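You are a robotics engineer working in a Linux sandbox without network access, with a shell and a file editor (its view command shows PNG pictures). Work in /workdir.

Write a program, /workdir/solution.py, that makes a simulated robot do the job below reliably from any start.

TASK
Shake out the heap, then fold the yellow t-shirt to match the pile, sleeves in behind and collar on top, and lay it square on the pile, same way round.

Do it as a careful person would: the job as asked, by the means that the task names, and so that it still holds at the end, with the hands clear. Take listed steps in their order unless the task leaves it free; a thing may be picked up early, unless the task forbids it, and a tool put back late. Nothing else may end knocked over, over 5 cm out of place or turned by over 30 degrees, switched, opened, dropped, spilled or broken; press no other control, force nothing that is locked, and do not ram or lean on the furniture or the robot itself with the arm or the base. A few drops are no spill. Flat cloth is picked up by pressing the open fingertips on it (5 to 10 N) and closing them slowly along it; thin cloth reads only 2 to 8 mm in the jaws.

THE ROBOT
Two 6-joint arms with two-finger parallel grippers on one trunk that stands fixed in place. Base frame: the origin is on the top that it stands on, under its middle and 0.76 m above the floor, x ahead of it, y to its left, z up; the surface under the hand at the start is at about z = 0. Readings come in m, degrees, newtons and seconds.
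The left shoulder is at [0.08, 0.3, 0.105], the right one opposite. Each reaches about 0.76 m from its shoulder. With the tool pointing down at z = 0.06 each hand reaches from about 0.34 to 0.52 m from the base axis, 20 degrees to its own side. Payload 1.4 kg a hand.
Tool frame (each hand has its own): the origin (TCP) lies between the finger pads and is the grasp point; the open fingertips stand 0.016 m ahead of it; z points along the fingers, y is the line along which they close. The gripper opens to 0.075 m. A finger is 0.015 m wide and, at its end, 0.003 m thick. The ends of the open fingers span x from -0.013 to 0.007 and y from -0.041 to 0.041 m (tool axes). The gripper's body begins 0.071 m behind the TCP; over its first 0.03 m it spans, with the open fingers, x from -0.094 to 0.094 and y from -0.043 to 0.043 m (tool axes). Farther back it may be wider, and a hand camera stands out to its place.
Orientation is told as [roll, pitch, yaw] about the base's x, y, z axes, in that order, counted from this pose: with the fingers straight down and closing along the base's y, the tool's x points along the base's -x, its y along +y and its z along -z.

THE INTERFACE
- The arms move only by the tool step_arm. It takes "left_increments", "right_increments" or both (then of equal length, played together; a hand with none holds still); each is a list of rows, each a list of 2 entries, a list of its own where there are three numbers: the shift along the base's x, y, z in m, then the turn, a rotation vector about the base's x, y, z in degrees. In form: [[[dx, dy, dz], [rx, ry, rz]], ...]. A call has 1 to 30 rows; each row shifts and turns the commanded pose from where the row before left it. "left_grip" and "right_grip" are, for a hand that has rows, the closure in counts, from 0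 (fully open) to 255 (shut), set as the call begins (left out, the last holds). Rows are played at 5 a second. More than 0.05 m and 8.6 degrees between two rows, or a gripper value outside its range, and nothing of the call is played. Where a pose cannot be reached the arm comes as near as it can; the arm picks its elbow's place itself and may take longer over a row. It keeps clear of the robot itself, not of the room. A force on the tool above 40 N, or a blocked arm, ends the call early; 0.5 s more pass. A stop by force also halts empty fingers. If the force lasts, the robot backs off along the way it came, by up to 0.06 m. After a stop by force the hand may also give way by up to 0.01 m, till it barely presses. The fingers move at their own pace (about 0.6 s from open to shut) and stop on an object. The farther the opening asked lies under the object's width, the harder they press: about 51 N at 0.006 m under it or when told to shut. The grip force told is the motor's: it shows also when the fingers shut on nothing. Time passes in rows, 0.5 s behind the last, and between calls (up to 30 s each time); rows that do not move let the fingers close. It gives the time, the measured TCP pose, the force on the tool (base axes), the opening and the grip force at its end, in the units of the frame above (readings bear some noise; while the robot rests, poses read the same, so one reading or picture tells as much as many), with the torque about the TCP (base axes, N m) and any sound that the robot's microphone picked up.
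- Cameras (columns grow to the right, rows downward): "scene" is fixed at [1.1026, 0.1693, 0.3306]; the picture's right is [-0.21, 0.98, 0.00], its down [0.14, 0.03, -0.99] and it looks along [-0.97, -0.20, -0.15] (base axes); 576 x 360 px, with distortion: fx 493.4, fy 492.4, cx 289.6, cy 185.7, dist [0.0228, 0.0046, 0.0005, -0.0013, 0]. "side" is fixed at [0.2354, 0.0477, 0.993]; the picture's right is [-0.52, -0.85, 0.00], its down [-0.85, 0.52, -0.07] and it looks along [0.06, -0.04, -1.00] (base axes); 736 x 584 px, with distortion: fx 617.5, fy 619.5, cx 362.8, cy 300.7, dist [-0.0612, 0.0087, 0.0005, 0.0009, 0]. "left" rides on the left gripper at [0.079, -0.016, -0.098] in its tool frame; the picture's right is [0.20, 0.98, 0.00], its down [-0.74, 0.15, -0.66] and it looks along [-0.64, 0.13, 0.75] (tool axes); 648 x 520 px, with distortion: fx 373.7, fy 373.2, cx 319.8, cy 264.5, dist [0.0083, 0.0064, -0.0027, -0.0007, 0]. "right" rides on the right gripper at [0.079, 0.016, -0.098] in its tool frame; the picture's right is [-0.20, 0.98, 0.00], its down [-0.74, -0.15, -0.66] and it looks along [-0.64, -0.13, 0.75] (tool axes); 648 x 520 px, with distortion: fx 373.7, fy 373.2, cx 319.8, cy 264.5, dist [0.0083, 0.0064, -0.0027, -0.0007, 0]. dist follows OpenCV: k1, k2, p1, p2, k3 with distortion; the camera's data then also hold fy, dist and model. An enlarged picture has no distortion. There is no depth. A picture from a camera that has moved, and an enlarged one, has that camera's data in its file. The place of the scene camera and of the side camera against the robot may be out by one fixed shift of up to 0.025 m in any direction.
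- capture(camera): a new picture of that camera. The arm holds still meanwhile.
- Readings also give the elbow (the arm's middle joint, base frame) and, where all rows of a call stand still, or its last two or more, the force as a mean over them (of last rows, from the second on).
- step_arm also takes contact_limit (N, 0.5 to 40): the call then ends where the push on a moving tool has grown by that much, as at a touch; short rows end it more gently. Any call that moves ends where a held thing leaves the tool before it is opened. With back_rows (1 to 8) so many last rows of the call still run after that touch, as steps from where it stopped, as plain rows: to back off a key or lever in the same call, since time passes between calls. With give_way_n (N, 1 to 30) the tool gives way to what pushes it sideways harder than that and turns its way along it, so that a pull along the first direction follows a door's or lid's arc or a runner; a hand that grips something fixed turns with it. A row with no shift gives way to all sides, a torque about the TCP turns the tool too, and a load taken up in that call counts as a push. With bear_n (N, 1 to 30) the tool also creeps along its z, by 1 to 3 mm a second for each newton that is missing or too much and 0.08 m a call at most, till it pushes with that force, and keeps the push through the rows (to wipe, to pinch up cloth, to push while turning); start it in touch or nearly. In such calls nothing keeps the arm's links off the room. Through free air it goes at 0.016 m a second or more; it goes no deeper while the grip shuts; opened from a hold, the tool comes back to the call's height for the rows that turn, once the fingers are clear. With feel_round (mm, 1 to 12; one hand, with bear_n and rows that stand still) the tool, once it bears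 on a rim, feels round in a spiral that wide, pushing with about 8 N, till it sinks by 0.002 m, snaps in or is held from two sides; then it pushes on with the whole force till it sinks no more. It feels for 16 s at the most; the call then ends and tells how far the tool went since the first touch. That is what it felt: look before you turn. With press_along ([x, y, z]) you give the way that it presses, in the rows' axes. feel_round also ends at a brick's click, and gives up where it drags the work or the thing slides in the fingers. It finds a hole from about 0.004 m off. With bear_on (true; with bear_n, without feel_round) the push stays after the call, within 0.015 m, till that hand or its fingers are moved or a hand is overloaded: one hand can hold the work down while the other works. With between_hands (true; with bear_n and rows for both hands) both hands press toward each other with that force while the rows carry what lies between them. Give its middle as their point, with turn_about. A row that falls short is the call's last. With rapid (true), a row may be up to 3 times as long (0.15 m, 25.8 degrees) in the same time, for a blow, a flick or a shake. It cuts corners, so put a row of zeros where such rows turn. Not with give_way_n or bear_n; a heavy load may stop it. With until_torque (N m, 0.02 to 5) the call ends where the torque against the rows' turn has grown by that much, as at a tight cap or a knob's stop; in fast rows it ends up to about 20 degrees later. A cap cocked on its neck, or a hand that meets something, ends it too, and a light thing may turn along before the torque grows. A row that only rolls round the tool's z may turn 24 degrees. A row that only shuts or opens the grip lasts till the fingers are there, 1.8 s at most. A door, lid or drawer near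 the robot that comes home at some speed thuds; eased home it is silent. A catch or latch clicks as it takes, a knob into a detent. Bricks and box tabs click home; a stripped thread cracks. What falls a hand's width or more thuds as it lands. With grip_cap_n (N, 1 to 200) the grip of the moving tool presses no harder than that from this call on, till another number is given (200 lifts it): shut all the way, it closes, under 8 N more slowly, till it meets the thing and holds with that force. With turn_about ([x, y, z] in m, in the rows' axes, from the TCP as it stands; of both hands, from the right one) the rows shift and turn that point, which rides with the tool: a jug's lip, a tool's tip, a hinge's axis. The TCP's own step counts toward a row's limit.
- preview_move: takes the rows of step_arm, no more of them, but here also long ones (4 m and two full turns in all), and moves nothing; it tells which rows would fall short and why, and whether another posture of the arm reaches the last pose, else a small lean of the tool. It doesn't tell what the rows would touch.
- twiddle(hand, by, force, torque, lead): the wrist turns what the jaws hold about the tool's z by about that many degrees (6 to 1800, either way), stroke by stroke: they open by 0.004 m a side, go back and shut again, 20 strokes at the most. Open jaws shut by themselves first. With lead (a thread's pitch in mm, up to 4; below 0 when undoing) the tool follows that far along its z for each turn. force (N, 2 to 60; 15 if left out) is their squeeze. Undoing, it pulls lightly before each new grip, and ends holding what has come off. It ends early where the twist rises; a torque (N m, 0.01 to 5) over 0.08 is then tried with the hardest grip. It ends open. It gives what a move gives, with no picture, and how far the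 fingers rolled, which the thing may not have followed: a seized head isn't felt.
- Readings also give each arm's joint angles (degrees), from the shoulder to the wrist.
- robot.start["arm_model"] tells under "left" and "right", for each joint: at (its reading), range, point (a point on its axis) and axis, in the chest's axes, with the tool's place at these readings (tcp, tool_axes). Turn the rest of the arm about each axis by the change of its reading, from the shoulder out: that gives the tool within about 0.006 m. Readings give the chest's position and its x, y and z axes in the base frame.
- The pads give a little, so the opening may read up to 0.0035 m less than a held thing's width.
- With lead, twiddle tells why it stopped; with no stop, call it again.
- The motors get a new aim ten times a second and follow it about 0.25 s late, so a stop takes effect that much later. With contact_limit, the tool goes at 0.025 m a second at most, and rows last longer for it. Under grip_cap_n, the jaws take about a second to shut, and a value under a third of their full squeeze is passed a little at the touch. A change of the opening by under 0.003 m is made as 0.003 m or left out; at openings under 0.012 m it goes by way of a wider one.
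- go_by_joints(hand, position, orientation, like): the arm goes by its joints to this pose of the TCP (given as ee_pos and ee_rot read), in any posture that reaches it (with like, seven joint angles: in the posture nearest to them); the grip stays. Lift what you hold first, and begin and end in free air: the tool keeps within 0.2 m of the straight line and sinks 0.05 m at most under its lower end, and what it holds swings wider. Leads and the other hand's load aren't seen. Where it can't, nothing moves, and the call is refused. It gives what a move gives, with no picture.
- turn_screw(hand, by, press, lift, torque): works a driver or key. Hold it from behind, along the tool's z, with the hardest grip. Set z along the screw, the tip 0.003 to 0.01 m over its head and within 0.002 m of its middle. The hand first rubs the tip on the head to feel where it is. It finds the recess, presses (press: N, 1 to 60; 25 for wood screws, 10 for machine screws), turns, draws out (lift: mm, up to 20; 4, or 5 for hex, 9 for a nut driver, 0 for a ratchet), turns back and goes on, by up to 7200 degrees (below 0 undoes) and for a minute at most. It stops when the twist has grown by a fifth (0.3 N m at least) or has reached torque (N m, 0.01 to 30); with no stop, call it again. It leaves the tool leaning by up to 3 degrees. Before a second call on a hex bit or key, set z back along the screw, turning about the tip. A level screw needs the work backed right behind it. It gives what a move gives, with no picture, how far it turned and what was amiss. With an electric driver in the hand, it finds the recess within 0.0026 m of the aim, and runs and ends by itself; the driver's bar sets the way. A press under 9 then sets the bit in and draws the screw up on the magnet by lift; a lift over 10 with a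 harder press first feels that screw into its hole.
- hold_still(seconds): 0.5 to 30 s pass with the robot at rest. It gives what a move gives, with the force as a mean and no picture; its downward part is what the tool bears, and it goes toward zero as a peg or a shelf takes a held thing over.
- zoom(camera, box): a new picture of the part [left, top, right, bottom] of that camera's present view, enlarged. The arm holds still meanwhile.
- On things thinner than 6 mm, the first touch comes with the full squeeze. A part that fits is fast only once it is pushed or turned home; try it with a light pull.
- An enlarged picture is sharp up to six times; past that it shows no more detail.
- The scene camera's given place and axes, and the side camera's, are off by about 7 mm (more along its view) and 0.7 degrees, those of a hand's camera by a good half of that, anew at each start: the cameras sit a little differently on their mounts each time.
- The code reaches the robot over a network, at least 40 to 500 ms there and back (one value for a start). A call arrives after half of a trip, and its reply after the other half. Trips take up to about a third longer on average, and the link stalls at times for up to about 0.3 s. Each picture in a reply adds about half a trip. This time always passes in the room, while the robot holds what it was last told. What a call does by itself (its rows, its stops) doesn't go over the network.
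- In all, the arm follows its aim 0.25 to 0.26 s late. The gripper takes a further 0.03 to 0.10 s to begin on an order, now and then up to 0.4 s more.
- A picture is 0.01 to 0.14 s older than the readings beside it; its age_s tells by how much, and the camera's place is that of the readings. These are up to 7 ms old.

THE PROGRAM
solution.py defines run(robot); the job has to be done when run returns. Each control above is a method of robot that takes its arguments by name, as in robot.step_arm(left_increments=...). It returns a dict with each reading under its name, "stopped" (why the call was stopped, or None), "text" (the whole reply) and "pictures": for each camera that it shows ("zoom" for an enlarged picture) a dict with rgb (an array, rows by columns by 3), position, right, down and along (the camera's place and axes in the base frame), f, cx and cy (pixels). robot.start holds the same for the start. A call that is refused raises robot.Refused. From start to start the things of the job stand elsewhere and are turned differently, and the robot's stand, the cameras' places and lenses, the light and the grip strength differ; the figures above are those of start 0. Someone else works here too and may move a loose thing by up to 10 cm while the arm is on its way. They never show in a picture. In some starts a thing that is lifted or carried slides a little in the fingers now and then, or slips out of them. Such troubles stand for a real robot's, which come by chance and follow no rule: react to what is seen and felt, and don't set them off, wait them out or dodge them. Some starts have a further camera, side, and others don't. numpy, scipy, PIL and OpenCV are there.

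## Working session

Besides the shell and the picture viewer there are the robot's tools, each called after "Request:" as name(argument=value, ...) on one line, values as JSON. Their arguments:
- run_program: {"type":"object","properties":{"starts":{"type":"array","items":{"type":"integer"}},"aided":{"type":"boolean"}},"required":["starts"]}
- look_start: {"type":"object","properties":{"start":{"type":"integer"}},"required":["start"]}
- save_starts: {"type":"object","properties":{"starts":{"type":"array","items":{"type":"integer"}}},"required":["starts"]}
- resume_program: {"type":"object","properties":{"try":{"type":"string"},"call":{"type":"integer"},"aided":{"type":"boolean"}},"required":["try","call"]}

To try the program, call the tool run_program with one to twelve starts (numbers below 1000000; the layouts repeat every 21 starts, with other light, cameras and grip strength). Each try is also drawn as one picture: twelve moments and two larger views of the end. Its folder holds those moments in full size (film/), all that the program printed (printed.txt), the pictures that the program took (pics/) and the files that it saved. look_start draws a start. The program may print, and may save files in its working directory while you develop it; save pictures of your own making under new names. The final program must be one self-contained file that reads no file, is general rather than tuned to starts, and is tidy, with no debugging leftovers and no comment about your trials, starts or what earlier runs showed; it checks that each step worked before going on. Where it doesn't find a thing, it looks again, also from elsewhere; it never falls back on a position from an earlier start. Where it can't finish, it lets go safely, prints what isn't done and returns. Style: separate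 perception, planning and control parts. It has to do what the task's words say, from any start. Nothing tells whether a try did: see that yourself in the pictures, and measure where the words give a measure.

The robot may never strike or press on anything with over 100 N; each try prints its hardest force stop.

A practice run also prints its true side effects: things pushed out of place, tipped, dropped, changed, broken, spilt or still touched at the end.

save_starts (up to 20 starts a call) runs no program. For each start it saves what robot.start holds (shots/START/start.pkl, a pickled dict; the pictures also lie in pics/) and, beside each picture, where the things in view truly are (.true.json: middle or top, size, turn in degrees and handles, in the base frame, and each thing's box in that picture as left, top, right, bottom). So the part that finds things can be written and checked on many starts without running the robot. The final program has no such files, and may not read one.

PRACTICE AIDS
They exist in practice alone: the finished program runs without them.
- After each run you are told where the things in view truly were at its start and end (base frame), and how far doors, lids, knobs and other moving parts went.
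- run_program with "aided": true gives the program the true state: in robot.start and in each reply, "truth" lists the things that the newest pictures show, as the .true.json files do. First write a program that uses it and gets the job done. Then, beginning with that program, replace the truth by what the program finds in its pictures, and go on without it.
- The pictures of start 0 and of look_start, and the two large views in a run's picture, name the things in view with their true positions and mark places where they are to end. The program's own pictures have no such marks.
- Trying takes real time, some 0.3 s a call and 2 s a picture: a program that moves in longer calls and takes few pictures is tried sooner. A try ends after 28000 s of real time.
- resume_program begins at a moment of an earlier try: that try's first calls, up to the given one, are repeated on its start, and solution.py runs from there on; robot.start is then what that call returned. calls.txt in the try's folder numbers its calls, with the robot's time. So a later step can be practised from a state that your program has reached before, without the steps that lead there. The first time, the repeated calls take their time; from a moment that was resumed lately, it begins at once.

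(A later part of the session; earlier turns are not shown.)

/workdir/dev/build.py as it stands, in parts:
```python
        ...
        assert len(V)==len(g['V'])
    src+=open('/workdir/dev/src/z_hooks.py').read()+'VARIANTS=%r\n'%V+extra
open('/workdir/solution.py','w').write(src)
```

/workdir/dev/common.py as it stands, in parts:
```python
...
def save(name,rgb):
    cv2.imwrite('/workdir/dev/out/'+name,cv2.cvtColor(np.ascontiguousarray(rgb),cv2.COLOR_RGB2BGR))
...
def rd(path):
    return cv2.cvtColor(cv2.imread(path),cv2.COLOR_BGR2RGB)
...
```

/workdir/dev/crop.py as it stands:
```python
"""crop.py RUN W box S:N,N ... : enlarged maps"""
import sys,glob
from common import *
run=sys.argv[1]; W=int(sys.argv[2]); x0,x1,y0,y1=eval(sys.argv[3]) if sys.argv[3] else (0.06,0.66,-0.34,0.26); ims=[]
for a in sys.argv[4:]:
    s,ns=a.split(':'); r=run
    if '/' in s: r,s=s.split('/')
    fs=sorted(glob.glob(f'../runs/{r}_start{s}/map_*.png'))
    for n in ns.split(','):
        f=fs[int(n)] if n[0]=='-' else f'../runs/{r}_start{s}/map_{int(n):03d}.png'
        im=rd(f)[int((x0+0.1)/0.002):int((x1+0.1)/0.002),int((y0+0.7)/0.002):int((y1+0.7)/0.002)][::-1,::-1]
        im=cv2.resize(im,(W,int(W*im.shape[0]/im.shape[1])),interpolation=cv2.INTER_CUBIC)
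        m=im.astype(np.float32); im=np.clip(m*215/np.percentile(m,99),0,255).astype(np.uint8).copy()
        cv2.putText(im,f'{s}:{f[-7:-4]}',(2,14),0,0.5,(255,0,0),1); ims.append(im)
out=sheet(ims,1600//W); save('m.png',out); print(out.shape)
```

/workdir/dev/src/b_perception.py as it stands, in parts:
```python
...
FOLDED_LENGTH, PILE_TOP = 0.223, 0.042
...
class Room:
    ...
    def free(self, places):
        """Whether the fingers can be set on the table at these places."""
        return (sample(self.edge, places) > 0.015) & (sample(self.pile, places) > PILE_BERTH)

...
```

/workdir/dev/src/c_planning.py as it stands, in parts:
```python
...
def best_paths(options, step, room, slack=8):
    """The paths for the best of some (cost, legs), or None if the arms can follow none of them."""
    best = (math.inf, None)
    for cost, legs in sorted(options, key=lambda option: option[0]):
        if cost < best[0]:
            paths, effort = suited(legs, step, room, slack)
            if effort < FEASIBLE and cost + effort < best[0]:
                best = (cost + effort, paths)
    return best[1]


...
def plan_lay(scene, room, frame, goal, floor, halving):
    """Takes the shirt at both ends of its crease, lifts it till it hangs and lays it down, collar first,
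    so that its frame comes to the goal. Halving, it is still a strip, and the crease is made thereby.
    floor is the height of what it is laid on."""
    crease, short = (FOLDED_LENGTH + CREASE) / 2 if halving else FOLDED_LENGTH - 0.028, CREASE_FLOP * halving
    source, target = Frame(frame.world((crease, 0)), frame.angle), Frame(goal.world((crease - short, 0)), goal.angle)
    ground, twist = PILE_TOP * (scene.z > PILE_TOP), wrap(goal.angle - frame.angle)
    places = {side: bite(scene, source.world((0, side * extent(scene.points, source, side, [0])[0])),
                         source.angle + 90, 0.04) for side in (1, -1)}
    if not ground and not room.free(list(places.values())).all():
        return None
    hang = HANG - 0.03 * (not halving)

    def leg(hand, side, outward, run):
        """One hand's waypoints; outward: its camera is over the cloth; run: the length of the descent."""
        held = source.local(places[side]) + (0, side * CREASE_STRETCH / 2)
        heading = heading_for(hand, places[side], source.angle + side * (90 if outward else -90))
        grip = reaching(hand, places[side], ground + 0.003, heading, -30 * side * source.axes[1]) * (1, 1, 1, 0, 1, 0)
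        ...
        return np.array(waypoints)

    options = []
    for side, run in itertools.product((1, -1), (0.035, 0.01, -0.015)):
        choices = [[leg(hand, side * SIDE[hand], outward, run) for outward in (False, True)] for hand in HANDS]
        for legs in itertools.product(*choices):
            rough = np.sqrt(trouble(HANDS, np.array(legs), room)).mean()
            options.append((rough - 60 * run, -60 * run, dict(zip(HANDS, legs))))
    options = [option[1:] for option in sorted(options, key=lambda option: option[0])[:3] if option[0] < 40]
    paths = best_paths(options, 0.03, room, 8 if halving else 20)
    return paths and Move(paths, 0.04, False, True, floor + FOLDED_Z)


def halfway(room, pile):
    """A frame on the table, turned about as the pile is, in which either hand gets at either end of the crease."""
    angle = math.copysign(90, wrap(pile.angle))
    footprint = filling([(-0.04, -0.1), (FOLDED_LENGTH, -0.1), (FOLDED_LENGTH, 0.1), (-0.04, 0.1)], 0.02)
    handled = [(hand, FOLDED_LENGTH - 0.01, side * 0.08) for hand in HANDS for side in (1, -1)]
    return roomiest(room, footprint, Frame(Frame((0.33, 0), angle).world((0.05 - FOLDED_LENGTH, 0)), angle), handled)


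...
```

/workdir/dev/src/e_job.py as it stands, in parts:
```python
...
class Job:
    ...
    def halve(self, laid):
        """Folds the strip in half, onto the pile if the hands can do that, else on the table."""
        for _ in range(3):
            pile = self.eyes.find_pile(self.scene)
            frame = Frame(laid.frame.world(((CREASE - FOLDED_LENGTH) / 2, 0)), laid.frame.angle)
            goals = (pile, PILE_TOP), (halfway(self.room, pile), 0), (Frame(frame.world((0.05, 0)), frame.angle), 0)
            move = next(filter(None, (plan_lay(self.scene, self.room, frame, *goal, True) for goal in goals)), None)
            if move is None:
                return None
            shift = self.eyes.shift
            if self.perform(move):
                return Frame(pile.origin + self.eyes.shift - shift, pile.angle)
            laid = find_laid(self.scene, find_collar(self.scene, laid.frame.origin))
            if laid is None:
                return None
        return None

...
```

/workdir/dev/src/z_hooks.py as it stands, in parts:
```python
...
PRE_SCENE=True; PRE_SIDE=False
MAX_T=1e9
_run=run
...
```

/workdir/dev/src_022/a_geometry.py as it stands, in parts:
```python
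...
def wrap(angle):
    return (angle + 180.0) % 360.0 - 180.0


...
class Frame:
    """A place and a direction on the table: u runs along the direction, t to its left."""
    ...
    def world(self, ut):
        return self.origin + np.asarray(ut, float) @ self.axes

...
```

```bash
cd /workdir/dev; for s in 5 9 0 12 20; do echo == $s; grep -E 'MOVE|none|suited|find_pile|off_square|pile_stands' ../runs/fk_start$s/log.txt | tail -14 | cut -c1-260; done
```

```text
== 5
    MOVE shake-hem   cpu 2.2 {'l': [[0.58,0.15,0.0,-68.41,36.9,0.08],[0.18,0.14,0.01,-90.06,16.0,2.73]],'r': [[0.61,-0.12,0.0,56.95,38.78,-0.04],[0.18,-0.14,0.01,89.92,16.04,-2.71]]}
    suited (['left','right'],2.1431)
    suited (['right','left'],1.9025)
    MOVE tuck   cpu 4.6 {'r': [[0.55,-0.08,0.0,1.72,39.16,0.12],[0.57,-0.1,0.01,-12.92,28.35,30.7]],'l': [[0.22,-0.08,0.0,1.26,7.03,-0.13],[0.2,-0.1,0.01,-3.04,6.74,-11.46]]}
    suited (['left','right'],1.7258)
    suited (['right','left'],2.6238)
    MOVE tuck   cpu 4.2 {'l': [[0.55,0.05,0.0,-1.55,36.59,-0.08],[0.56,0.08,0.01,14.03,27.75,-31.67]],'r': [[0.22,0.05,0.0,-1.35,4.77,0.09],[0.2,0.08,0.01,2.87,11.98,9.44]]}
    find_pile [([0.395,0.34],-160.2),1.0,0.0008,True]
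    suited (['left','right'],4.9915)
    suited (['left','right'],5.0931)
    suited (['left','right'],4.8884)
    MOVE lay   cpu 9.8 {'l': [[0.37,0.07,0.0,89.93,-27.08,0.05],[0.17,0.34,0.06,89.76,-19.1,7.52]],'r': [[0.37,-0.07,0.0,90.0,32.18,0.12],[0.22,0.19,0.06,119.25,32.05,-29.27]]}
    pile_stands True
    off_square 0.005
== 9
    suited (['left','right'],0.7013)
    MOVE shake-hem   cpu 3.0 {'l': [[0.58,0.15,0.0,-68.63,36.01,0.02],[0.18,0.14,0.01,-91.54,23.03,0.98]],'r': [[0.6,-0.12,0.0,59.46,34.94,0.03],[0.18,-0.14,0.01,91.25,23.07,-1.01]]}
    suited (['left','right'],1.9759)
    suited (['right','left'],2.0337)
    MOVE tuck   cpu 4.2 {'l': [[0.55,-0.08,0.0,-13.97,41.06,0.04],[0.57,-0.1,0.01,-21.09,44.15,-7.03]],'r': [[0.22,-0.08,0.0,-0.48,9.63,0.08],[0.21,-0.1,0.01,0.04,0.04,20.05]]}
    suited (['left','right'],2.0338)
    suited (['right','left'],3.3489)
    MOVE tuck   cpu 2.9 {'l': [[0.55,0.06,0.0,-2.44,33.68,-0.06],[0.56,0.08,0.01,15.18,27.96,-32.45]],'r': [[0.22,0.05,0.0,-2.8,1.69,0.16],[0.2,0.08,0.01,4.13,12.21,9.07]]}
    find_pile [([0.456,0.335],-162.2),1.0,0.0007,True]
    suited (['left','right'],0.2097)
    suited (['left','right'],0.1574)
    MOVE lay   cpu 7.0 {'l': [[0.37,0.08,0.0,-90.0,29.79,0.0],[0.23,0.35,0.06,-80.91,28.8,12.76]],'r': [[0.37,-0.07,0.0,90.0,35.06,-0.0],[0.28,0.2,0.06,115.39,29.93,-27.69]]}
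    pile_stands True
    off_square 0.0124
== 0
    find_pile [([0.229,-0.415],46.1),1.0,0.0007,True]
    suited (['left','right'],39.9893)
    suited (['left','right'],40.7535)
    suited (['left','right'],41.2578)
    none lay   cpu 9.9 None
    suited (['left','right'],0.3943)
    MOVE lay   cpu 3.6 {'l': [[0.35,0.04,0.0,75.01,-31.34,0.03],[0.41,0.05,0.02,-1.8,-16.52,-42.68]],'r': [[0.32,-0.1,0.0,75.01,29.71,-0.0],[0.25,0.05,0.02,14.78,43.34,-9.07]]}
    pile_stands True
    suited (['left','right'],3.6985)
    suited (['left','right'],3.5208)
    suited (['left','right'],3.3875)
    MOVE lay   cpu 9.8 {'l': [[0.26,0.01,0.0,-11.72,43.9,-0.08],[0.3,-0.23,0.06,-36.18,36.08,-34.46]],'r': [[0.4,0.01,0.0,-9.62,-2.64,0.21],[0.41,-0.34,0.06,-43.07,-1.26,10.25]]}
    pile_stands True
    off_square 0.0055
== 12
    suited (['left','right'],64.4454)
    suited (['right','left'],0.747)
    MOVE tuck   cpu 4.8 {'r': [[0.51,-0.08,0.0,-20.38,25.17,0.02],[0.53,-0.06,0.01,-16.46,21.44,2.2]],'l': [[0.19,0.04,0.0,-20.6,0.8,-0.01],[0.19,0.07,0.01,-20.68,0.14,-20.19]]}
    find_pile [([0.293,-0.47],75.8),0.6016,0.0007,True]
    find_pile [([0.298,-0.472],75.9),1.0,0.0007,True]
    none lay   cpu 0.1 None
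    suited (['left','right'],0.4485)
    MOVE lay   cpu 2.8 {'l': [[0.34,0.0,0.0,69.24,-31.61,0.0],[0.41,0.04,0.02,-1.77,-16.92,-42.91]],'r': [[0.29,-0.13,0.0,69.24,29.71,0.02],[0.25,0.04,0.02,15.18,42.52,-9.34]]}
    pile_stands True
    none lay   cpu 0.1 None
    suited (['right'],0.1437)
    MOVE drag   cpu 1.1 {'r': [[0.4,-0.13,0.01,52.48,3.94,-0.01],[0.37,-0.44,0.06,34.44,9.63,4.38]]}
    pile_stands True
    off_square 0.0045
== 20
    find_pile [([0.239,-0.339],44.1),1.0,0.0007,True]
    suited (['left','right'],624.0829)
    suited (['left','right'],452.7369)
    suited (['left','right'],357.9726)
    none lay   cpu 5.8 None
    suited (['left','right'],0.3366)
    MOVE lay   cpu 2.0 {'l': [[0.34,0.05,0.0,77.97,-30.99,0.0],[0.4,0.12,0.02,2.58,-23.46,-39.62]],'r': [[0.31,-0.09,0.0,77.96,29.64,0.0],[0.24,0.11,0.02,17.52,46.91,-1.8]]}
    pile_stands True
    suited (['left','right'],8.8249)
    suited (['left','right'],111.006)
    suited (['left','right'],123.1162)
    MOVE lay   cpu 6.7 {'l': [[0.25,0.07,0.0,0.22,46.51,-0.12],[0.32,-0.15,0.06,-39.76,29.98,-30.5]],'r': [[0.39,0.09,0.0,-9.1,11.4,1.05],[0.43,-0.27,0.06,-41.42,16.32,32.59]]}
    pile_stands True
    off_square 0.0058
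```

```bash
cd /workdir/dev; python3 - <<'EOF'
p='src/c_planning.py'; s=open(p).read()
s=s.replace("        if cost < best[0]:\n            paths, effort","        if cost + 1 < best[0]:\n            paths, effort")
s=s.replace("    if not ground and not room.free(list(places.values())).all():","    if abs(twist) > 115 or not (ground or room.free(list(places.values())).all()):")
s=s.replace("key=lambda option: option[0])[:3] if option[0] < 40]","key=lambda option: option[0])[:2] if option[0] < 40]")
open(p,'w').write(s)
p='src/e_job.py'; s=open(p).read()
s=s.replace("""            goals = (pile, PILE_TOP), (halfway(self.room, pile), 0), (Frame(frame.world((0.05, 0)), frame.angle), 0)
""","""            goals = [(halfway(self.room, pile), 0), (Frame(frame.world((0.05, 0)), frame.angle), 0)]
            if abs(wrap(pile.angle - frame.angle)) < 75:
                goals.insert(0, (pile, PILE_TOP))
""")
open(p,'w').write(s)
s=open('src/z_hooks.py').read().replace("MAX_T=1e9","MAX_T=215"); open('src/z_hooks.py','w').write(s)
EOF
python3 build.py; export OMP_NUM_THREADS=1 OPENBLAS_NUM_THREADS=1; (timeout 560 python3 fake3.py 2,5,15,19 > out/a.txt 2>&1 &  timeout 560 python3 fake3.py 1,3,11,20 > out/b.txt 2>&1; wait); cat out/a.txt out/b.txt | grep -v '^   '; grep -h -E 'MOVE lay|none' ../runs/fk_start{2,5,1,20}/log.txt | cut -c1-40
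```

```text
2 t=126 draw shake ([0.17, -0.02], 3) hem ([0.61, 0.0], -180) tuck tuck halve([-0.008, 0.0], 0) []
5 t=127 draw shake ([0.17, -0.04], 6) hem ([0.61, 0.0], -180) tuck tuck halve([-0.006, -0.003], -1) []
15 t=126 draw shake ([0.17, -0.02], 3) hem ([0.59, -0.04], 174) tuck tuck halve([-0.006, 0.001], 0) []
19 t=127 draw shake ([0.18, -0.03], 3) hem ([0.59, -0.04], 174) tuck tuck halve([-0.005, 0.001], 0) []
1 t=189 draw shake ([0.11, 0.07], -27) shake ([0.14, 0.08], -30) hem ([0.54, -0.15], 159) tuck tuck halve([0.35, -0.18], 93) carry([-0.002, -0.007], 1) []
3 t=149 draw shake ([0.13, 0.09], -27) hem ([0.56, -0.09], 165) tuck tuck halve([0.34, -0.19], 92) carry([-0.004, -0.005], 1) []
11 t=175 draw shake ([0.21, 0.05], -30) shake ([0.13, 0.09], -24) hem ([0.56, -0.08], 165) tuck tuck halve([0.34, -0.12], 92) carry([-0.005, -0.002], 0) []
20 t=173 draw shake ([0.21, 0.02], -27) shake ([0.14, 0.1], -24) hem ([0.56, -0.07], 168) tuck tuck halve([0.34, -0.11], 95) drag([0.05, -0.06], -54, [-0.002, 0.0], -2) []
    MOVE lay   cpu 1.8 {'l': [[0.37,0.07
    MOVE lay   cpu 3.6 {'l': [[0.37,0.07
    none shake-hem   cpu 0.9 None
    MOVE lay   cpu 1.8 {'l': [[0.34,0.0,
    MOVE lay   cpu 2.7 {'l': [[0.26,-0.0
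    none shake-hem   cpu 4.5 None
    none shake-hem   cpu 5.3 None
    MOVE lay   cpu 1.5 {'l': [[0.34,0.05
    none lay   cpu 3.6 None
```

Request:
run_program(starts=[44,46,47,30,36,21,22,24,28,32,33,38], aided=true)

```text
start 44: the program ran to its end; ended at 212 s after 127 calls; force stops 0; side effects: none; picture: runs/023_start44/film.png
truly, at the start (base frame, m): yellow t-shirt middle [0.205, 0.066, 0.033], its own corners (two of the hem, then the upper outer ends) [[0.131, 0.049, 0.002], [0.182, 0.064, 0.001], [0.257, -0.027, 0.001], [0.139, 0.129, 0.001]], the middle of its top edge [0.284, 0.045, 0.003], 19% lying open; folded blue t-shirt middle [0.339, 0.272, 0.031], turned -100.0 degrees; folded green t-shirt middle [0.336, 0.259, 0.01], turned -102.0 degrees; glass middle [0.635, 0.228, 0.045], turned -174.0 degrees; water carafe middle [0.66, 0.378, 0.105], turned 180.0 degrees; orange middle [0.57, 0.563, 0.038], turned -177.0 degrees; fruit bowl middle [0.605, 0.553, 0.036], turned -180.0 degrees; apple middle [0.642, 0.554, 0.037], turned -179.0 degrees
truly, at the end (base frame, m): yellow t-shirt middle [0.342, 0.26, 0.046], its own corners (two of the hem, then the upper outer ends) [[0.418, 0.368, 0.012], [0.371, 0.153, 0.002], [0.392, 0.155, 0.041], [0.428, 0.323, 0.05]], the middle of its top edge [0.464, 0.258, 0.042], 37% lying open; folded blue t-shirt middle [0.339, 0.271, 0.031], turned -100.0 degrees; folded green t-shirt middle [0.336, 0.259, 0.01], turned -102.0 degrees; water carafe middle [0.66, 0.378, 0.105], turned 180.0 degrees; glass middle [0.635, 0.228, 0.045], turned -174.0 degrees

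start 46: the program ran to its end; ended at 154 s after 84 calls; force stops 0; side effects: none; picture: runs/023_start46/film.png
truly, at the start (base frame, m): yellow t-shirt middle [0.204, 0.036, 0.033], its own corners (two of the hem, then the upper outer ends) [[0.127, 0.039, 0.002], [0.181, 0.04, 0.001], [0.229, -0.067, 0.001], [0.157, 0.115, 0.001]], the middle of its top edge [0.274, -0.005, 0.003], 19% lying open; folded blue t-shirt middle [0.324, 0.264, 0.031], turned -67.0 degrees; folded green t-shirt middle [0.326, 0.256, 0.01], turned -70.0 degrees; glass middle [0.616, 0.263, 0.045], turned -170.0 degrees; water carafe middle [0.66, 0.378, 0.105], turned 180.0 degrees; orange middle [0.57, 0.563, 0.038], turned -177.0 degrees; fruit bowl middle [0.605, 0.553, 0.036], turned -180.0 degrees; apple middle [0.642, 0.554, 0.037], turned -179.0 degrees
truly, at the end (base frame, m): yellow t-shirt middle [0.332, 0.274, 0.048], its own corners (two of the hem, then the upper outer ends) [[0.314, 0.38, 0.002], [0.421, 0.217, 0.043], [0.431, 0.206, 0.035], [0.394, 0.336, 0.058]], the middle of its top edge [0.428, 0.341, 0.043], 39% lying open; folded blue t-shirt middle [0.323, 0.264, 0.031], turned -67.0 degrees; folded green t-shirt middle [0.326, 0.256, 0.01], turned -70.0 degrees; glass middle [0.616, 0.263, 0.045], turned -170.0 degrees; water carafe middle [0.66, 0.378, 0.105], turned 180.0 degrees

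start 47: the program ran to its end; ended at 209 s after 120 calls; force stops 0; side effects: child tee is still touched; picture: runs/023_start47/film.png
truly, at the start (base frame, m): yellow t-shirt middle [0.229, 0.043, 0.033], its own corners (two of the hem, then the upper outer ends) [[0.153, 0.037, 0.002], [0.206, 0.045, 0.001], [0.267, -0.055, 0.001], [0.172, 0.115, 0.001]], the middle of its top edge [0.304, 0.012, 0.003], 18% lying open; folded blue t-shirt middle [0.299, 0.301, 0.031], turned -70.0 degrees; folded green t-shirt middle [0.301, 0.296, 0.01], turned -73.0 degrees; water carafe middle [0.66, 0.378, 0.105], turned 180.0 degrees; glass middle [0.657, 0.221, 0.045], turned -178.0 degrees; orange middle [0.57, 0.563, 0.038], turned -177.0 degrees; fruit bowl middle [0.605, 0.553, 0.036], turned -180.0 degrees; apple middle [0.642, 0.554, 0.037], turned -179.0 degrees
truly, at the end (base frame, m): yellow t-shirt middle [0.386, -0.239, 0.074], its own corners (two of the hem, then the upper outer ends) [[0.296, -0.27, 0.061], [0.344, -0.286, 0.307], [0.402, -0.38, 0.001], [0.483, -0.108, 0.001]], the middle of its top edge [0.507, -0.198, 0.002], 35% lying open; folded blue t-shirt middle [0.3, 0.29, 0.031], turned -73.0 degrees; folded green t-shirt middle [0.302, 0.294, 0.01], turned -73.0 degrees; water carafe middle [0.66, 0.378, 0.105], turned 180.0 degrees; glass middle [0.657, 0.221, 0.045], turned -178.0 degrees

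start 30: the program ran to its end; ended at 120 s after 66 calls; force stops 0; side effects: none; picture: runs/023_start30/film.png
truly, at the start (base frame, m): yellow t-shirt middle [0.233, 0.053, 0.033], its own corners (two of the hem, then the upper outer ends) [[0.158, 0.07, 0.002], [0.211, 0.061, 0.001], [0.239, -0.053, 0.001], [0.201, 0.138, 0.001]], the middle of its top edge [0.294, 0.0, 0.003], 19% lying open; folded blue t-shirt middle [0.35, 0.301, 0.031], turned -72.0 degrees; folded green t-shirt middle [0.352, 0.296, 0.01], turned -74.0 degrees; glass middle [0.648, 0.258, 0.045], turned -163.0 degrees; water carafe middle [0.66, 0.378, 0.105], turned 180.0 degrees; orange middle [0.57, 0.563, 0.038], turned -177.0 degrees; fruit bowl middle [0.605, 0.553, 0.036], turned -180.0 degrees
truly, at the end (base frame, m): yellow t-shirt middle [0.368, -0.019, 0.013], its own corners (two of the hem, then the upper outer ends) [[0.196, 0.028, 0.011], [0.164, -0.079, 0.001], [0.458, 0.018, 0.001], [0.489, 0.012, 0.005]], the middle of its top edge [0.551, -0.001, 0.01], 42% lying open; folded blue t-shirt middle [0.35, 0.301, 0.031], turned -72.0 degrees; folded green t-shirt middle [0.352, 0.296, 0.01], turned -74.0 degrees; water carafe middle [0.66, 0.378, 0.105], turned 180.0 degrees; glass middle [0.648, 0.258, 0.045], turned -163.0 degrees

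start 36: the program ran to its end; ended at 192 s after 108 calls; force stops 0; side effects: none; picture: runs/023_start36/film.png
truly, at the start (base frame, m): yellow t-shirt middle [0.224, 0.02, 0.033], its own corners (two of the hem, then the upper outer ends) [[0.15, 0.0, 0.002], [0.201, 0.017, 0.001], [0.278, -0.071, 0.001], [0.155, 0.081, 0.001]], the middle of its top edge [0.303, 0.002, 0.003], 19% lying open; folded blue t-shirt middle [0.319, 0.272, 0.031], turned -105.0 degrees; folded green t-shirt middle [0.315, 0.264, 0.01], turned -108.0 degrees; glass middle [0.64, 0.277, 0.045], turned -176.0 degrees; water carafe middle [0.66, 0.378, 0.105], turned 180.0 degrees; orange middle [0.553, 0.566, 0.038], turned -177.0 degrees; fruit bowl middle [0.589, 0.556, 0.036], turned -180.0 degrees; apple middle [0.626, 0.558, 0.037], turned -179.0 degrees
truly, at the end (base frame, m): yellow t-shirt middle [0.316, 0.281, 0.055], its own corners (two of the hem, then the upper outer ends) [[0.383, 0.357, 0.013], [0.337, 0.174, 0.055], [0.371, 0.219, 0.048], [0.422, 0.345, 0.04]], the middle of its top edge [0.419, 0.262, 0.043], 34% lying open; folded blue t-shirt middle [0.319, 0.272, 0.031], turned -105.0 degrees; folded green t-shirt middle [0.315, 0.264, 0.01], turned -108.0 degrees; water carafe middle [0.66, 0.378, 0.105], turned 180.0 degrees; glass middle [0.64, 0.277, 0.045], turned -176.0 degrees

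start 21: the program ran to its end; ended at 179 s after 78 calls; force stops 0; side effects: none; picture: runs/023_start21/film.png
truly, at the start (base frame, m): yellow t-shirt middle [0.313, 0.003, 0.033], its own corners (two of the hem, then the upper outer ends) [[0.352, 0.069, 0.002], [0.328, 0.021, 0.001], [0.21, 0.028, 0.001], [0.405, 0.008, 0.001]], the middle of its top edge [0.245, -0.041, 0.003], 19% lying open; folded blue t-shirt middle [0.313, -0.337, 0.031], turned 136.0 degrees; folded green t-shirt middle [0.307, -0.33, 0.01], turned 133.0 degrees; orange middle [0.349, -0.659, 0.038], turned 48.0 degrees; glass middle [0.074, -0.478, 0.045], turned 34.0 degrees; water carafe middle [0.154, -0.593, 0.105], turned 45.0 degrees; fruit bowl middle [0.317, -0.677, 0.036], turned 45.0 degrees; apple middle [0.291, -0.704, 0.037], turned 46.0 degrees
truly, at the end (base frame, m): yellow t-shirt middle [0.323, -0.037, 0.012], its own corners (two of the hem, then the upper outer ends) [[0.22, 0.07, 0.017], [0.16, -0.061, 0.002], [0.424, -0.039, 0.001], [0.416, -0.055, 0.014]], the middle of its top edge [0.481, -0.083, 0.019], 45% lying open; folded blue t-shirt middle [0.313, -0.337, 0.031], turned 136.0 degrees; folded green t-shirt middle [0.307, -0.33, 0.01], turned 133.0 degrees; water carafe middle [0.154, -0.593, 0.105], turned 45.0 degrees

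start 22: the program ran to its end; ended at 119 s after 67 calls; force stops 0; side effects: none; picture: runs/023_start22/film.png
truly, at the start (base frame, m): yellow t-shirt middle [0.291, -0.066, 0.033], its own corners (two of the hem, then the upper outer ends) [[0.31, 0.008, 0.002], [0.3, -0.045, 0.001], [0.185, -0.07, 0.001], [0.378, -0.036, 0.001]], the middle of its top edge [0.237, -0.127, 0.003], 19% lying open; folded blue t-shirt middle [0.344, -0.373, 0.031], turned 142.0 degrees; folded green t-shirt middle [0.339, -0.371, 0.01], turned 139.0 degrees; glass middle [0.082, -0.536, 0.045], turned 69.0 degrees; water carafe middle [0.154, -0.663, 0.105], turned 45.0 degrees
truly, at the end (base frame, m): yellow t-shirt middle [0.319, -0.049, 0.011], its own corners (two of the hem, then the upper outer ends) [[0.243, 0.077, 0.014], [0.138, -0.059, 0.002], [0.405, -0.071, 0.007], [0.404, -0.086, 0.019]], the middle of its top edge [0.493, -0.107, 0.002], 48% lying open; folded blue t-shirt middle [0.344, -0.373, 0.031], turned 142.0 degrees; folded green t-shirt middle [0.339, -0.371, 0.01], turned 139.0 degrees

start 24: the program ran to its end; ended at 217 s after 108 calls; force stops 0; side effects: none; picture: runs/023_start24/film.png
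truly, at the start (base frame, m): yellow t-shirt middle [0.361, -0.055, 0.033], its own corners (two of the hem, then the upper outer ends) [[0.395, 0.014, 0.002], [0.374, -0.035, 0.001], [0.257, -0.037, 0.001], [0.452, -0.043, 0.001]], the middle of its top edge [0.296, -0.103, 0.003], 19% lying open; folded blue t-shirt middle [0.418, -0.363, 0.031], turned 121.0 degrees; folded green t-shirt middle [0.414, -0.354, 0.01], turned 119.0 degrees; glass middle [0.146, -0.525, 0.045], turned 47.0 degrees; water carafe middle [0.225, -0.663, 0.105], turned 45.0 degrees
truly, at the end (base frame, m): yellow t-shirt middle [0.344, -0.024, 0.01], its own corners (two of the hem, then the upper outer ends) [[0.248, 0.125, 0.024], [0.173, -0.102, 0.01], [0.428, -0.074, 0.001], [0.428, -0.013, 0.02]], the middle of its top edge [0.518, -0.09, 0.002], 48% lying open; folded blue t-shirt middle [0.418, -0.363, 0.031], turned 121.0 degrees; folded green t-shirt middle [0.414, -0.354, 0.01], turned 119.0 degrees; glass middle [0.146, -0.525, 0.045], turned 47.0 degrees

start 28: the program ran to its end; ended at 221 s after 127 calls; force stops 0; side effects: none; picture: runs/023_start28/film.png
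truly, at the start (base frame, m): yellow t-shirt middle [0.203, -0.036, 0.033], its own corners (two of the hem, then the upper outer ends) [[0.256, 0.018, 0.002], [0.221, -0.022, 0.001], [0.109, 0.015, 0.001], [0.292, -0.054, 0.001]], the middle of its top edge [0.125, -0.06, 0.003], 19% lying open; folded blue t-shirt middle [0.342, -0.329, 0.031], turned 128.0 degrees; folded green t-shirt middle [0.333, -0.317, 0.01], turned 125.0 degrees; orange middle [0.349, -0.659, 0.038], turned 48.0 degrees; water carafe middle [0.154, -0.593, 0.105], turned 45.0 degrees; glass middle [0.074, -0.514, 0.045], turned 32.0 degrees; fruit bowl middle [0.317, -0.677, 0.036], turned 45.0 degrees; apple middle [0.291, -0.704, 0.037], turned 46.0 degrees
truly, at the end (base frame, m): yellow t-shirt middle [0.362, -0.039, 0.01], its own corners (two of the hem, then the upper outer ends) [[0.23, 0.05, 0.028], [0.157, -0.091, 0.003], [0.451, -0.085, 0.001], [0.47, -0.012, 0.001]], the middle of its top edge [0.552, -0.045, 0.002], 49% lying open; folded blue t-shirt middle [0.342, -0.329, 0.031], turned 128.0 degrees; folded green t-shirt middle [0.333, -0.317, 0.01], turned 125.0 degrees; water carafe middle [0.154, -0.593, 0.105], turned 45.0 degrees

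start 32: the program ran to its end; ended at 219 s after 127 calls; force stops 0; side effects: none; picture: runs/023_start32/film.png
truly, at the start (base frame, m): yellow t-shirt middle [0.292, 0.046, 0.033], its own corners (two of the hem, then the upper outer ends) [[0.321, 0.117, 0.002], [0.303, 0.066, 0.001], [0.186, 0.058, 0.001], [0.382, 0.063, 0.001]], the middle of its top edge [0.229, -0.006, 0.003], 19% lying open; folded blue t-shirt middle [0.325, -0.281, 0.031], turned 149.0 degrees; folded green t-shirt middle [0.322, -0.281, 0.01], turned 146.0 degrees; orange middle [0.349, -0.659, 0.038], turned 48.0 degrees; water carafe middle [0.154, -0.593, 0.105], turned 45.0 degrees; fruit bowl middle [0.317, -0.677, 0.036], turned 45.0 degrees; glass middle [0.058, -0.492, 0.045], turned 71.0 degrees; apple middle [0.291, -0.704, 0.037], turned 46.0 degrees
truly, at the end (base frame, m): yellow t-shirt middle [0.263, -0.288, 0.05], its own corners (two of the hem, then the upper outer ends) [[0.198, -0.277, 0.026], [0.145, -0.278, 0.006], [0.239, -0.248, 0.039], [0.327, -0.358, 0.051]], the middle of its top edge [0.416, -0.349, 0.043], 32% lying open; folded blue t-shirt middle [0.335, -0.279, 0.031], turned 145.0 degrees; folded green t-shirt middle [0.331, -0.279, 0.01], turned 142.0 degrees; water carafe middle [0.154, -0.593, 0.105], turned 45.0 degrees

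start 33: the program ran to its end; ended at 209 s after 111 calls; force stops 0; side effects: none; picture: runs/023_start33/film.png
truly, at the start (base frame, m): yellow t-shirt middle [0.287, -0.062, 0.033], its own corners (two of the hem, then the upper outer ends) [[0.316, 0.009, 0.002], [0.298, -0.042, 0.001], [0.181, -0.051, 0.001], [0.377, -0.044, 0.001]], the middle of its top edge [0.225, -0.114, 0.003], 19% lying open; folded blue t-shirt middle [0.325, -0.364, 0.031], turned 166.0 degrees; folded green t-shirt middle [0.316, -0.357, 0.01], turned 163.0 degrees; glass middle [0.075, -0.583, 0.045], turned 27.0 degrees; water carafe middle [0.154, -0.663, 0.105], turned 45.0 degrees; orange middle [0.349, -0.73, 0.038], turned 48.0 degrees
truly, at the end (base frame, m): yellow t-shirt middle [0.332, -0.067, 0.015], its own corners (two of the hem, then the upper outer ends) [[0.453, -0.149, 0.002], [0.237, -0.122, 0.019], [0.295, -0.111, 0.012], [0.365, -0.135, 0.006]], the middle of its top edge [0.34, -0.177, 0.002], 33% lying open; folded blue t-shirt middle [0.325, -0.364, 0.031], turned 166.0 degrees; folded green t-shirt middle [0.316, -0.357, 0.01], turned 163.0 degrees

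start 38: the program ran to its end; ended at 179 s after 103 calls; force stops 0; side effects: none; picture: runs/023_start38/film.png
truly, at the start (base frame, m): yellow t-shirt middle [0.336, 0.003, 0.033], its own corners (two of the hem, then the upper outer ends) [[0.365, 0.073, 0.002], [0.347, 0.023, 0.001], [0.23, 0.013, 0.001], [0.426, 0.02, 0.001]], the middle of its top edge [0.274, -0.05, 0.003], 19% lying open; folded blue t-shirt middle [0.359, -0.322, 0.031], turned 149.0 degrees; folded green t-shirt middle [0.356, -0.322, 0.01], turned 146.0 degrees
truly, at the end (base frame, m): yellow t-shirt middle [0.375, -0.283, 0.045], its own corners (two of the hem, then the upper outer ends) [[0.327, -0.338, 0.044], [0.489, -0.191, 0.01], [0.425, -0.168, 0.001], [0.352, -0.303, 0.05]], the middle of its top edge [0.383, -0.233, 0.04], 32% lying open; folded blue t-shirt middle [0.332, -0.348, 0.031], turned 128.0 degrees; folded green t-shirt middle [0.346, -0.33, 0.01], turned 133.0 degrees; water carafe middle [0.225, -0.593, 0.105], turned 45.0 degrees
```

```bash
cd /workdir/dev; python3 story.py 023 44,46,47,30,36 160 "(0.08,0.68,-0.3,0.42)" "slice(1,11)"; for s in 44 46 47 30 36 21 22 24 28 32 33 38; do echo $s $(grep -E 'MOVE|none|Not done|Error' ../runs/023_start$s/log.txt | awk '{print ($1=="MOVE")?$2:($1=="none")?"x"$2:$0}' | tr '\n' ' '); done
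```

```text
(665, 1600, 3)
44 draw shake shake-hem tuck tuck lay lay lay lay Not done: the t-shirt does not lie neatly on the pile
46 draw shake shake-hem tuck tuck tuck lay
47 draw shake shake-hem tuck tuck lay lay lay xlay drag Not done: the yellow t-shirt is not to be seen
30 draw shake shake-hem tuck tuck Not done: the t-shirt does not lie neatly on the pile
36 draw shake shake-hem tuck tuck tuck tuck lay
21 draw shake shake-hem tuck tuck tuck Not done: the t-shirt does not lie neatly on the pile
22 draw shake shake-hem tuck tuck Not done: the t-shirt does not lie neatly on the pile
24 draw shake shake-hem shake-hem tuck tuck tuck tuck tuck Not done: dev time limit
28 draw shake xshake-hem shake shake-hem shake-hem tuck tuck tuck tuck tuck Not done: dev time limit
32 draw shake shake-hem tuck tuck tuck tuck lay lay xlay drag Not done: dev time limit
33 draw shake shake-hem tuck tuck lay xlay drag xlay drag xlay drag Not done: the t-shirt does not lie neatly on the pile
38 draw shake shake-hem tuck tuck lay xlay drag Not done: the pile is not to be seen
```

View /workdir/dev/out/m.png

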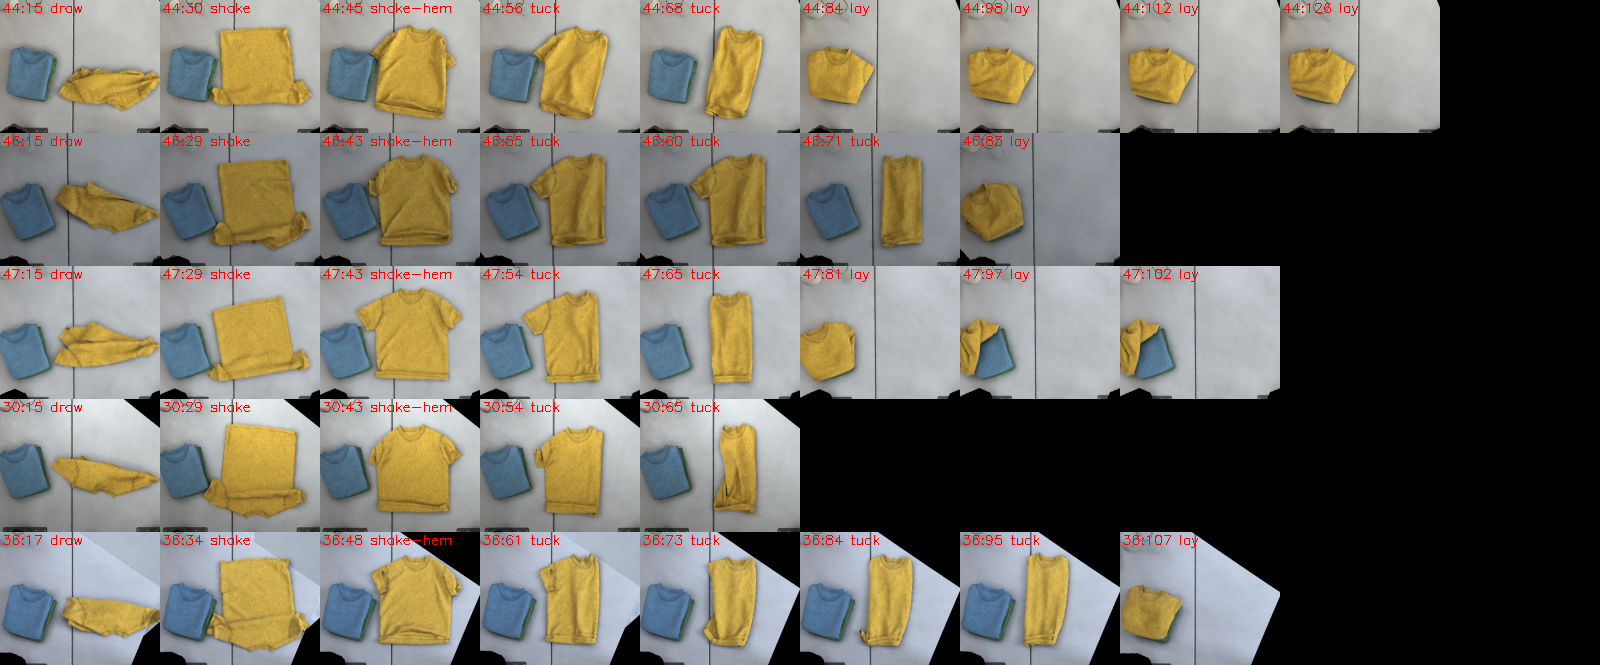

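```bash
cd /workdir/dev; python3 story.py 023 21,22,24,28,32,33,38 145 "(0.05,0.65,-0.5,0.26)" "slice(1,12)"; cp out/m.png out/m2.png; python3 crop.py 023 320 "(0.12,0.62,-0.2,0.2)" 44:68 46:71 47:65 30:65 36:95; cp out/m.png out/m3.png;  python3 crop.py 023 320 "(0.12,0.52,0.08,0.48)" 44:84 46:83 47:81 44:126 36:107; python3 -c "
from common import *
save('m.png',np.vstack([rd('out/m3.png'),rd('out/m.png')]))"
```

```text
(798, 1595, 3)
(400, 1600, 3)
(318, 1600, 3)
```

View /workdir/dev/out/m2.png

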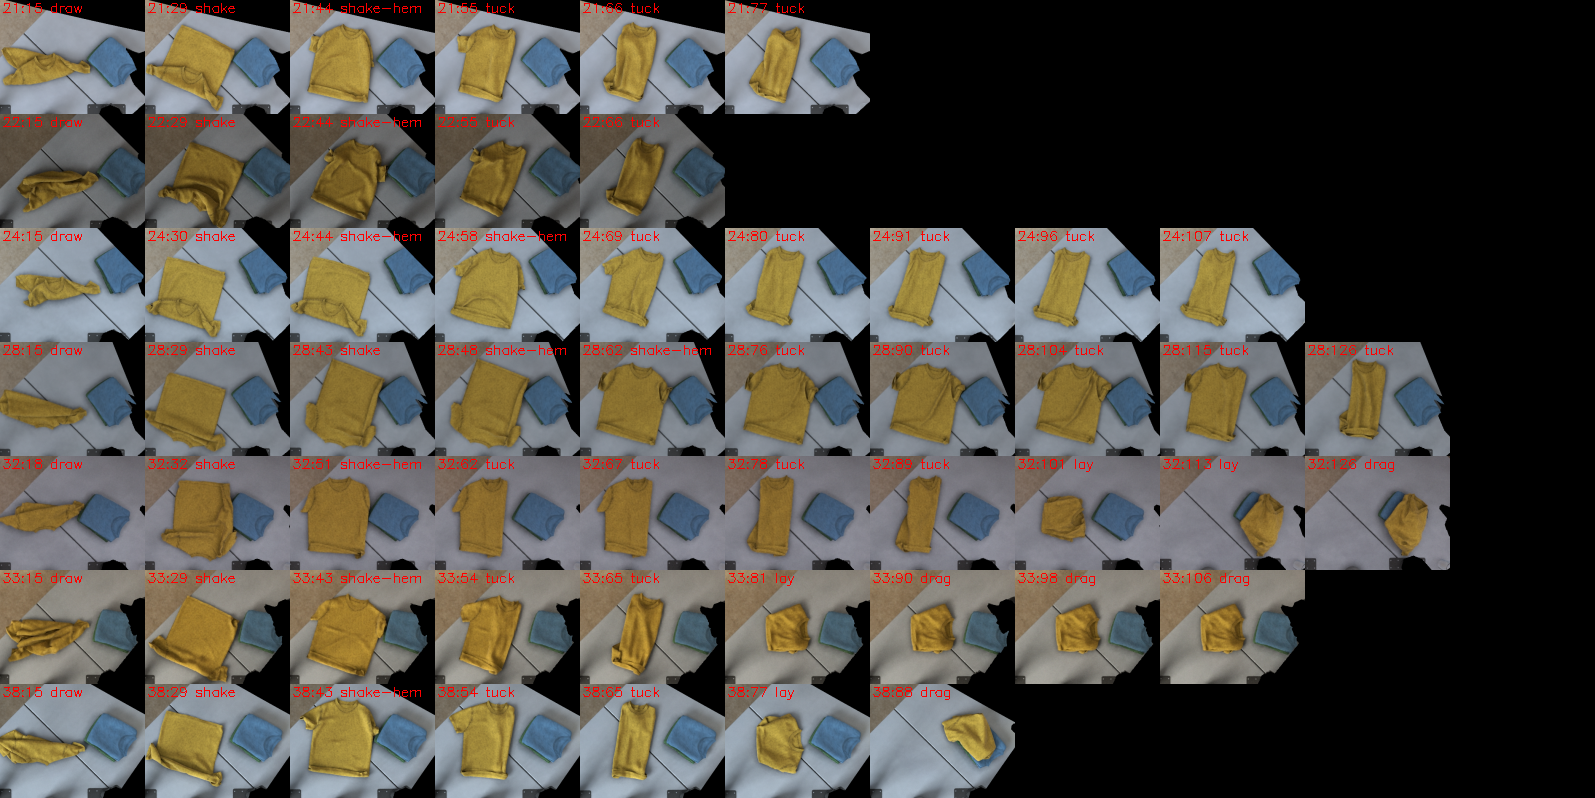

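View /workdir/dev/out/m.png

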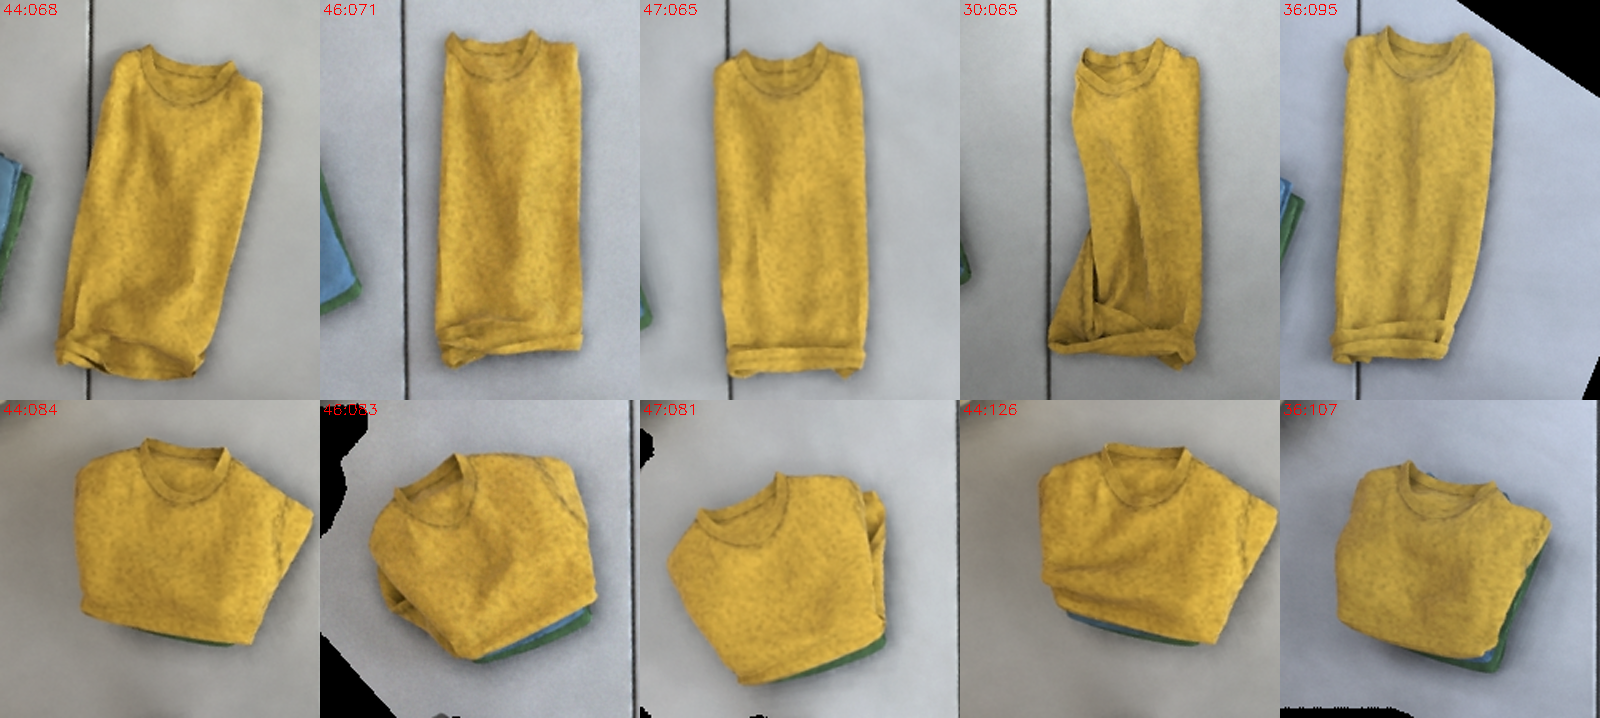

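```bash
cd /workdir/dev; ls ../runs/023_start44/film ../runs/023_start38/film; for s in 44 46 47 36 32 33 38; do echo $s; grep -A9 'MOVE lay' ../runs/023_start$s/log.txt | grep -E 'pinch|carry' | awk '{print $2,$3}' | tr '\n' ' '; echo; done; tail -32 ../runs/023_start38/log.txt | cut -c1-250; cat v2.py
```

```text
../runs/023_start38/film:
00_0s.png
01_24s.png
02_36s.png
03_51s.png
04_70s.png
05_83s.png
06_97s.png
07_116s.png
08_125s.png
09_149s.png
10_163s.png
11_179s.png

../runs/023_start44/film:
00_0s.png
01_20s.png
02_37s.png
03_56s.png
04_72s.png
05_84s.png
06_97s.png
07_114s.png
08_139s.png
09_162s.png
10_196s.png
11_212s.png
44
pinch t=124.6 pinch t=126.0 pinch t=127.3 pinch t=154.6 pinch t=156.0 pinch t=157.3 pinch t=176.0 pinch t=177.4 pinch t=178.9 pinch t=196.9 pinch t=198.3 pinch t=199.7 
46
pinch t=134.1 pinch t=135.5 pinch t=137.5 carry t=144.2 
47
pinch t=123.5 pinch t=125.0 pinch t=126.5 pinch t=155.2 pinch t=156.6 pinch t=158.2 
36
pinch t=173.3 pinch t=174.8 pinch t=176.3 carry t=183.0 
32
pinch t=162.1 pinch t=163.5 pinch t=164.9 carry t=171.5 pinch t=183.9 pinch t=185.3 pinch t=186.7 carry t=193.3 
33
pinch t=145.4 pinch t=146.9 pinch t=148.5 carry t=155.3 
38
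pinch t=126.5 pinch t=127.9 pinch t=129.9 carry t=136.5 
[80] pinch   t=151.0 w=1598 |r1 [0.456,0.015,0.022] [0,-28,108] F[6,4,1] g0.0401  
[81] pinch   t=152.4 w=1616 |r4 [0.457,0.015,0.012] [-1,-28,108] F[4,2,3] g0.0401  
[82] pinch   t=153.8 w=1636 |r4 [0.456,0.017,0.012] [-1,-28,108] F[-1,0,3] g0.0048  
[83] carry   t=160.5 w=1748 |r30 [0.361,-0.39,0.076] [24,-2,-46] F[2,-2,0] g0.0036  
[84] carry   t=162.6 w=1779 |r7 [0.256,-0.331,0.055] [20,3,-87] F[2,-2,2] g0.0036  
[85] pic scene
[86] release t=164.9 w=1806 |r6 [0.288,-0.334,0.158] [12,5,-87] F[-3,0,-3] g0.0257  
[87] park    t=166.5 w=1808 |r4 [0.358,-0.297,0.342] [7,55,-131] F[1,4,-5] g0.0  
[88] pic side
    LOOK 88 views 1 area 0.0438 centre [0.382, -0.275] shift [-0.01, 0.002] TRUTH c [0.375, -0.283, 0.045] top 0.084 open 0.32 neck [0.383, -0.233, 0.04] own [[0.327, -0.338, 0.044], [0.489, -0.191, 0.01], [0.425, -0.168, 0.001], [0.352, -0.303, 0.05
    pile_stands False
    find_pile None
[89]         t=168.0 w=1812 |r2 [0.301,-0.234,0.313] [23,33,-111] F[1,-2,3] g0.0749  
[90] pic right
[91]         t=169.9 w=1816 |r3 [0.301,-0.234,0.314] [23,33,-111] F[0,0,0] g0.0  
[92] pic right
    find_pile None
[93] park    t=171.3 w=1819 |r2 [0.352,-0.294,0.34] [7,55,-131] F[-2,5,-5] g0.0  
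[94]         t=172.3 w=1821 |r2 [0.302,-0.235,0.315] [23,33,-111] F[2,-3,4] g0.0749  
[95] pic right
[96]         t=174.4 w=1826 |r3 [0.301,-0.234,0.315] [23,33,-111] F[1,0,1] g0.0  
[97] pic right
    find_pile None
[98] park    t=175.9 w=1829 |r2 [0.354,-0.297,0.34] [7,56,-131] F[0,4,-5] g0.0  
[99]         t=176.9 w=1831 |r2 [0.301,-0.237,0.313] [23,32,-111] F[1,-2,3] g0.0749  
[100] pic right
[101]         t=178.8 w=1835 |r3 [0.301,-0.237,0.313] [23,32,-111] F[1,-1,1] g0.0  
[102] pic right
    find_pile None
Not done: the pile is not to be seen
[103] pic scene
END {'yellow t-shirt': {'name': 'yellow t-shirt', 'centre': [0.375, -0.283, 0.045], 'corners': [[0.244, -0.304, 0.063], [0.296, -0.397, 0.046], [0.501, -0.313, 0.031], [0.458, -0.132, 0.007]], 'top_z': 0.084, 'own_corners': [[0.327, -0.338, 0.044], [
import sys,glob
from common import *
d='../runs/'+sys.argv[1]; W=int(sys.argv[2]); ims=[]
for n in sys.argv[3:]:
    f=glob.glob(f'{d}/pics/*{n}*.png')+glob.glob(f'{d}/{n}*.png'); im=rd(f[0])
    if f[0].split('/')[-1][:3] in('map','pre'): im=im[int(0.15/0.002):int(0.8/0.002),int(0.3/0.002):int(1.1/0.002)][::-1,::-1]
    im=cv2.resize(im,(W,int(W*im.shape[0]/im.shape[1])),interpolation=cv2.INTER_CUBIC); o=np.zeros((int(W*0.82),W,3),np.uint8); o[:len(im)]=im[:len(o)]; cv2.putText(o,n,(3,14),0,0.5,(255,0,0),1); ims.append(o)
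out=sheet(ims,min(len(ims),1600//W)); save('m.png',out); print(out.shape)
```

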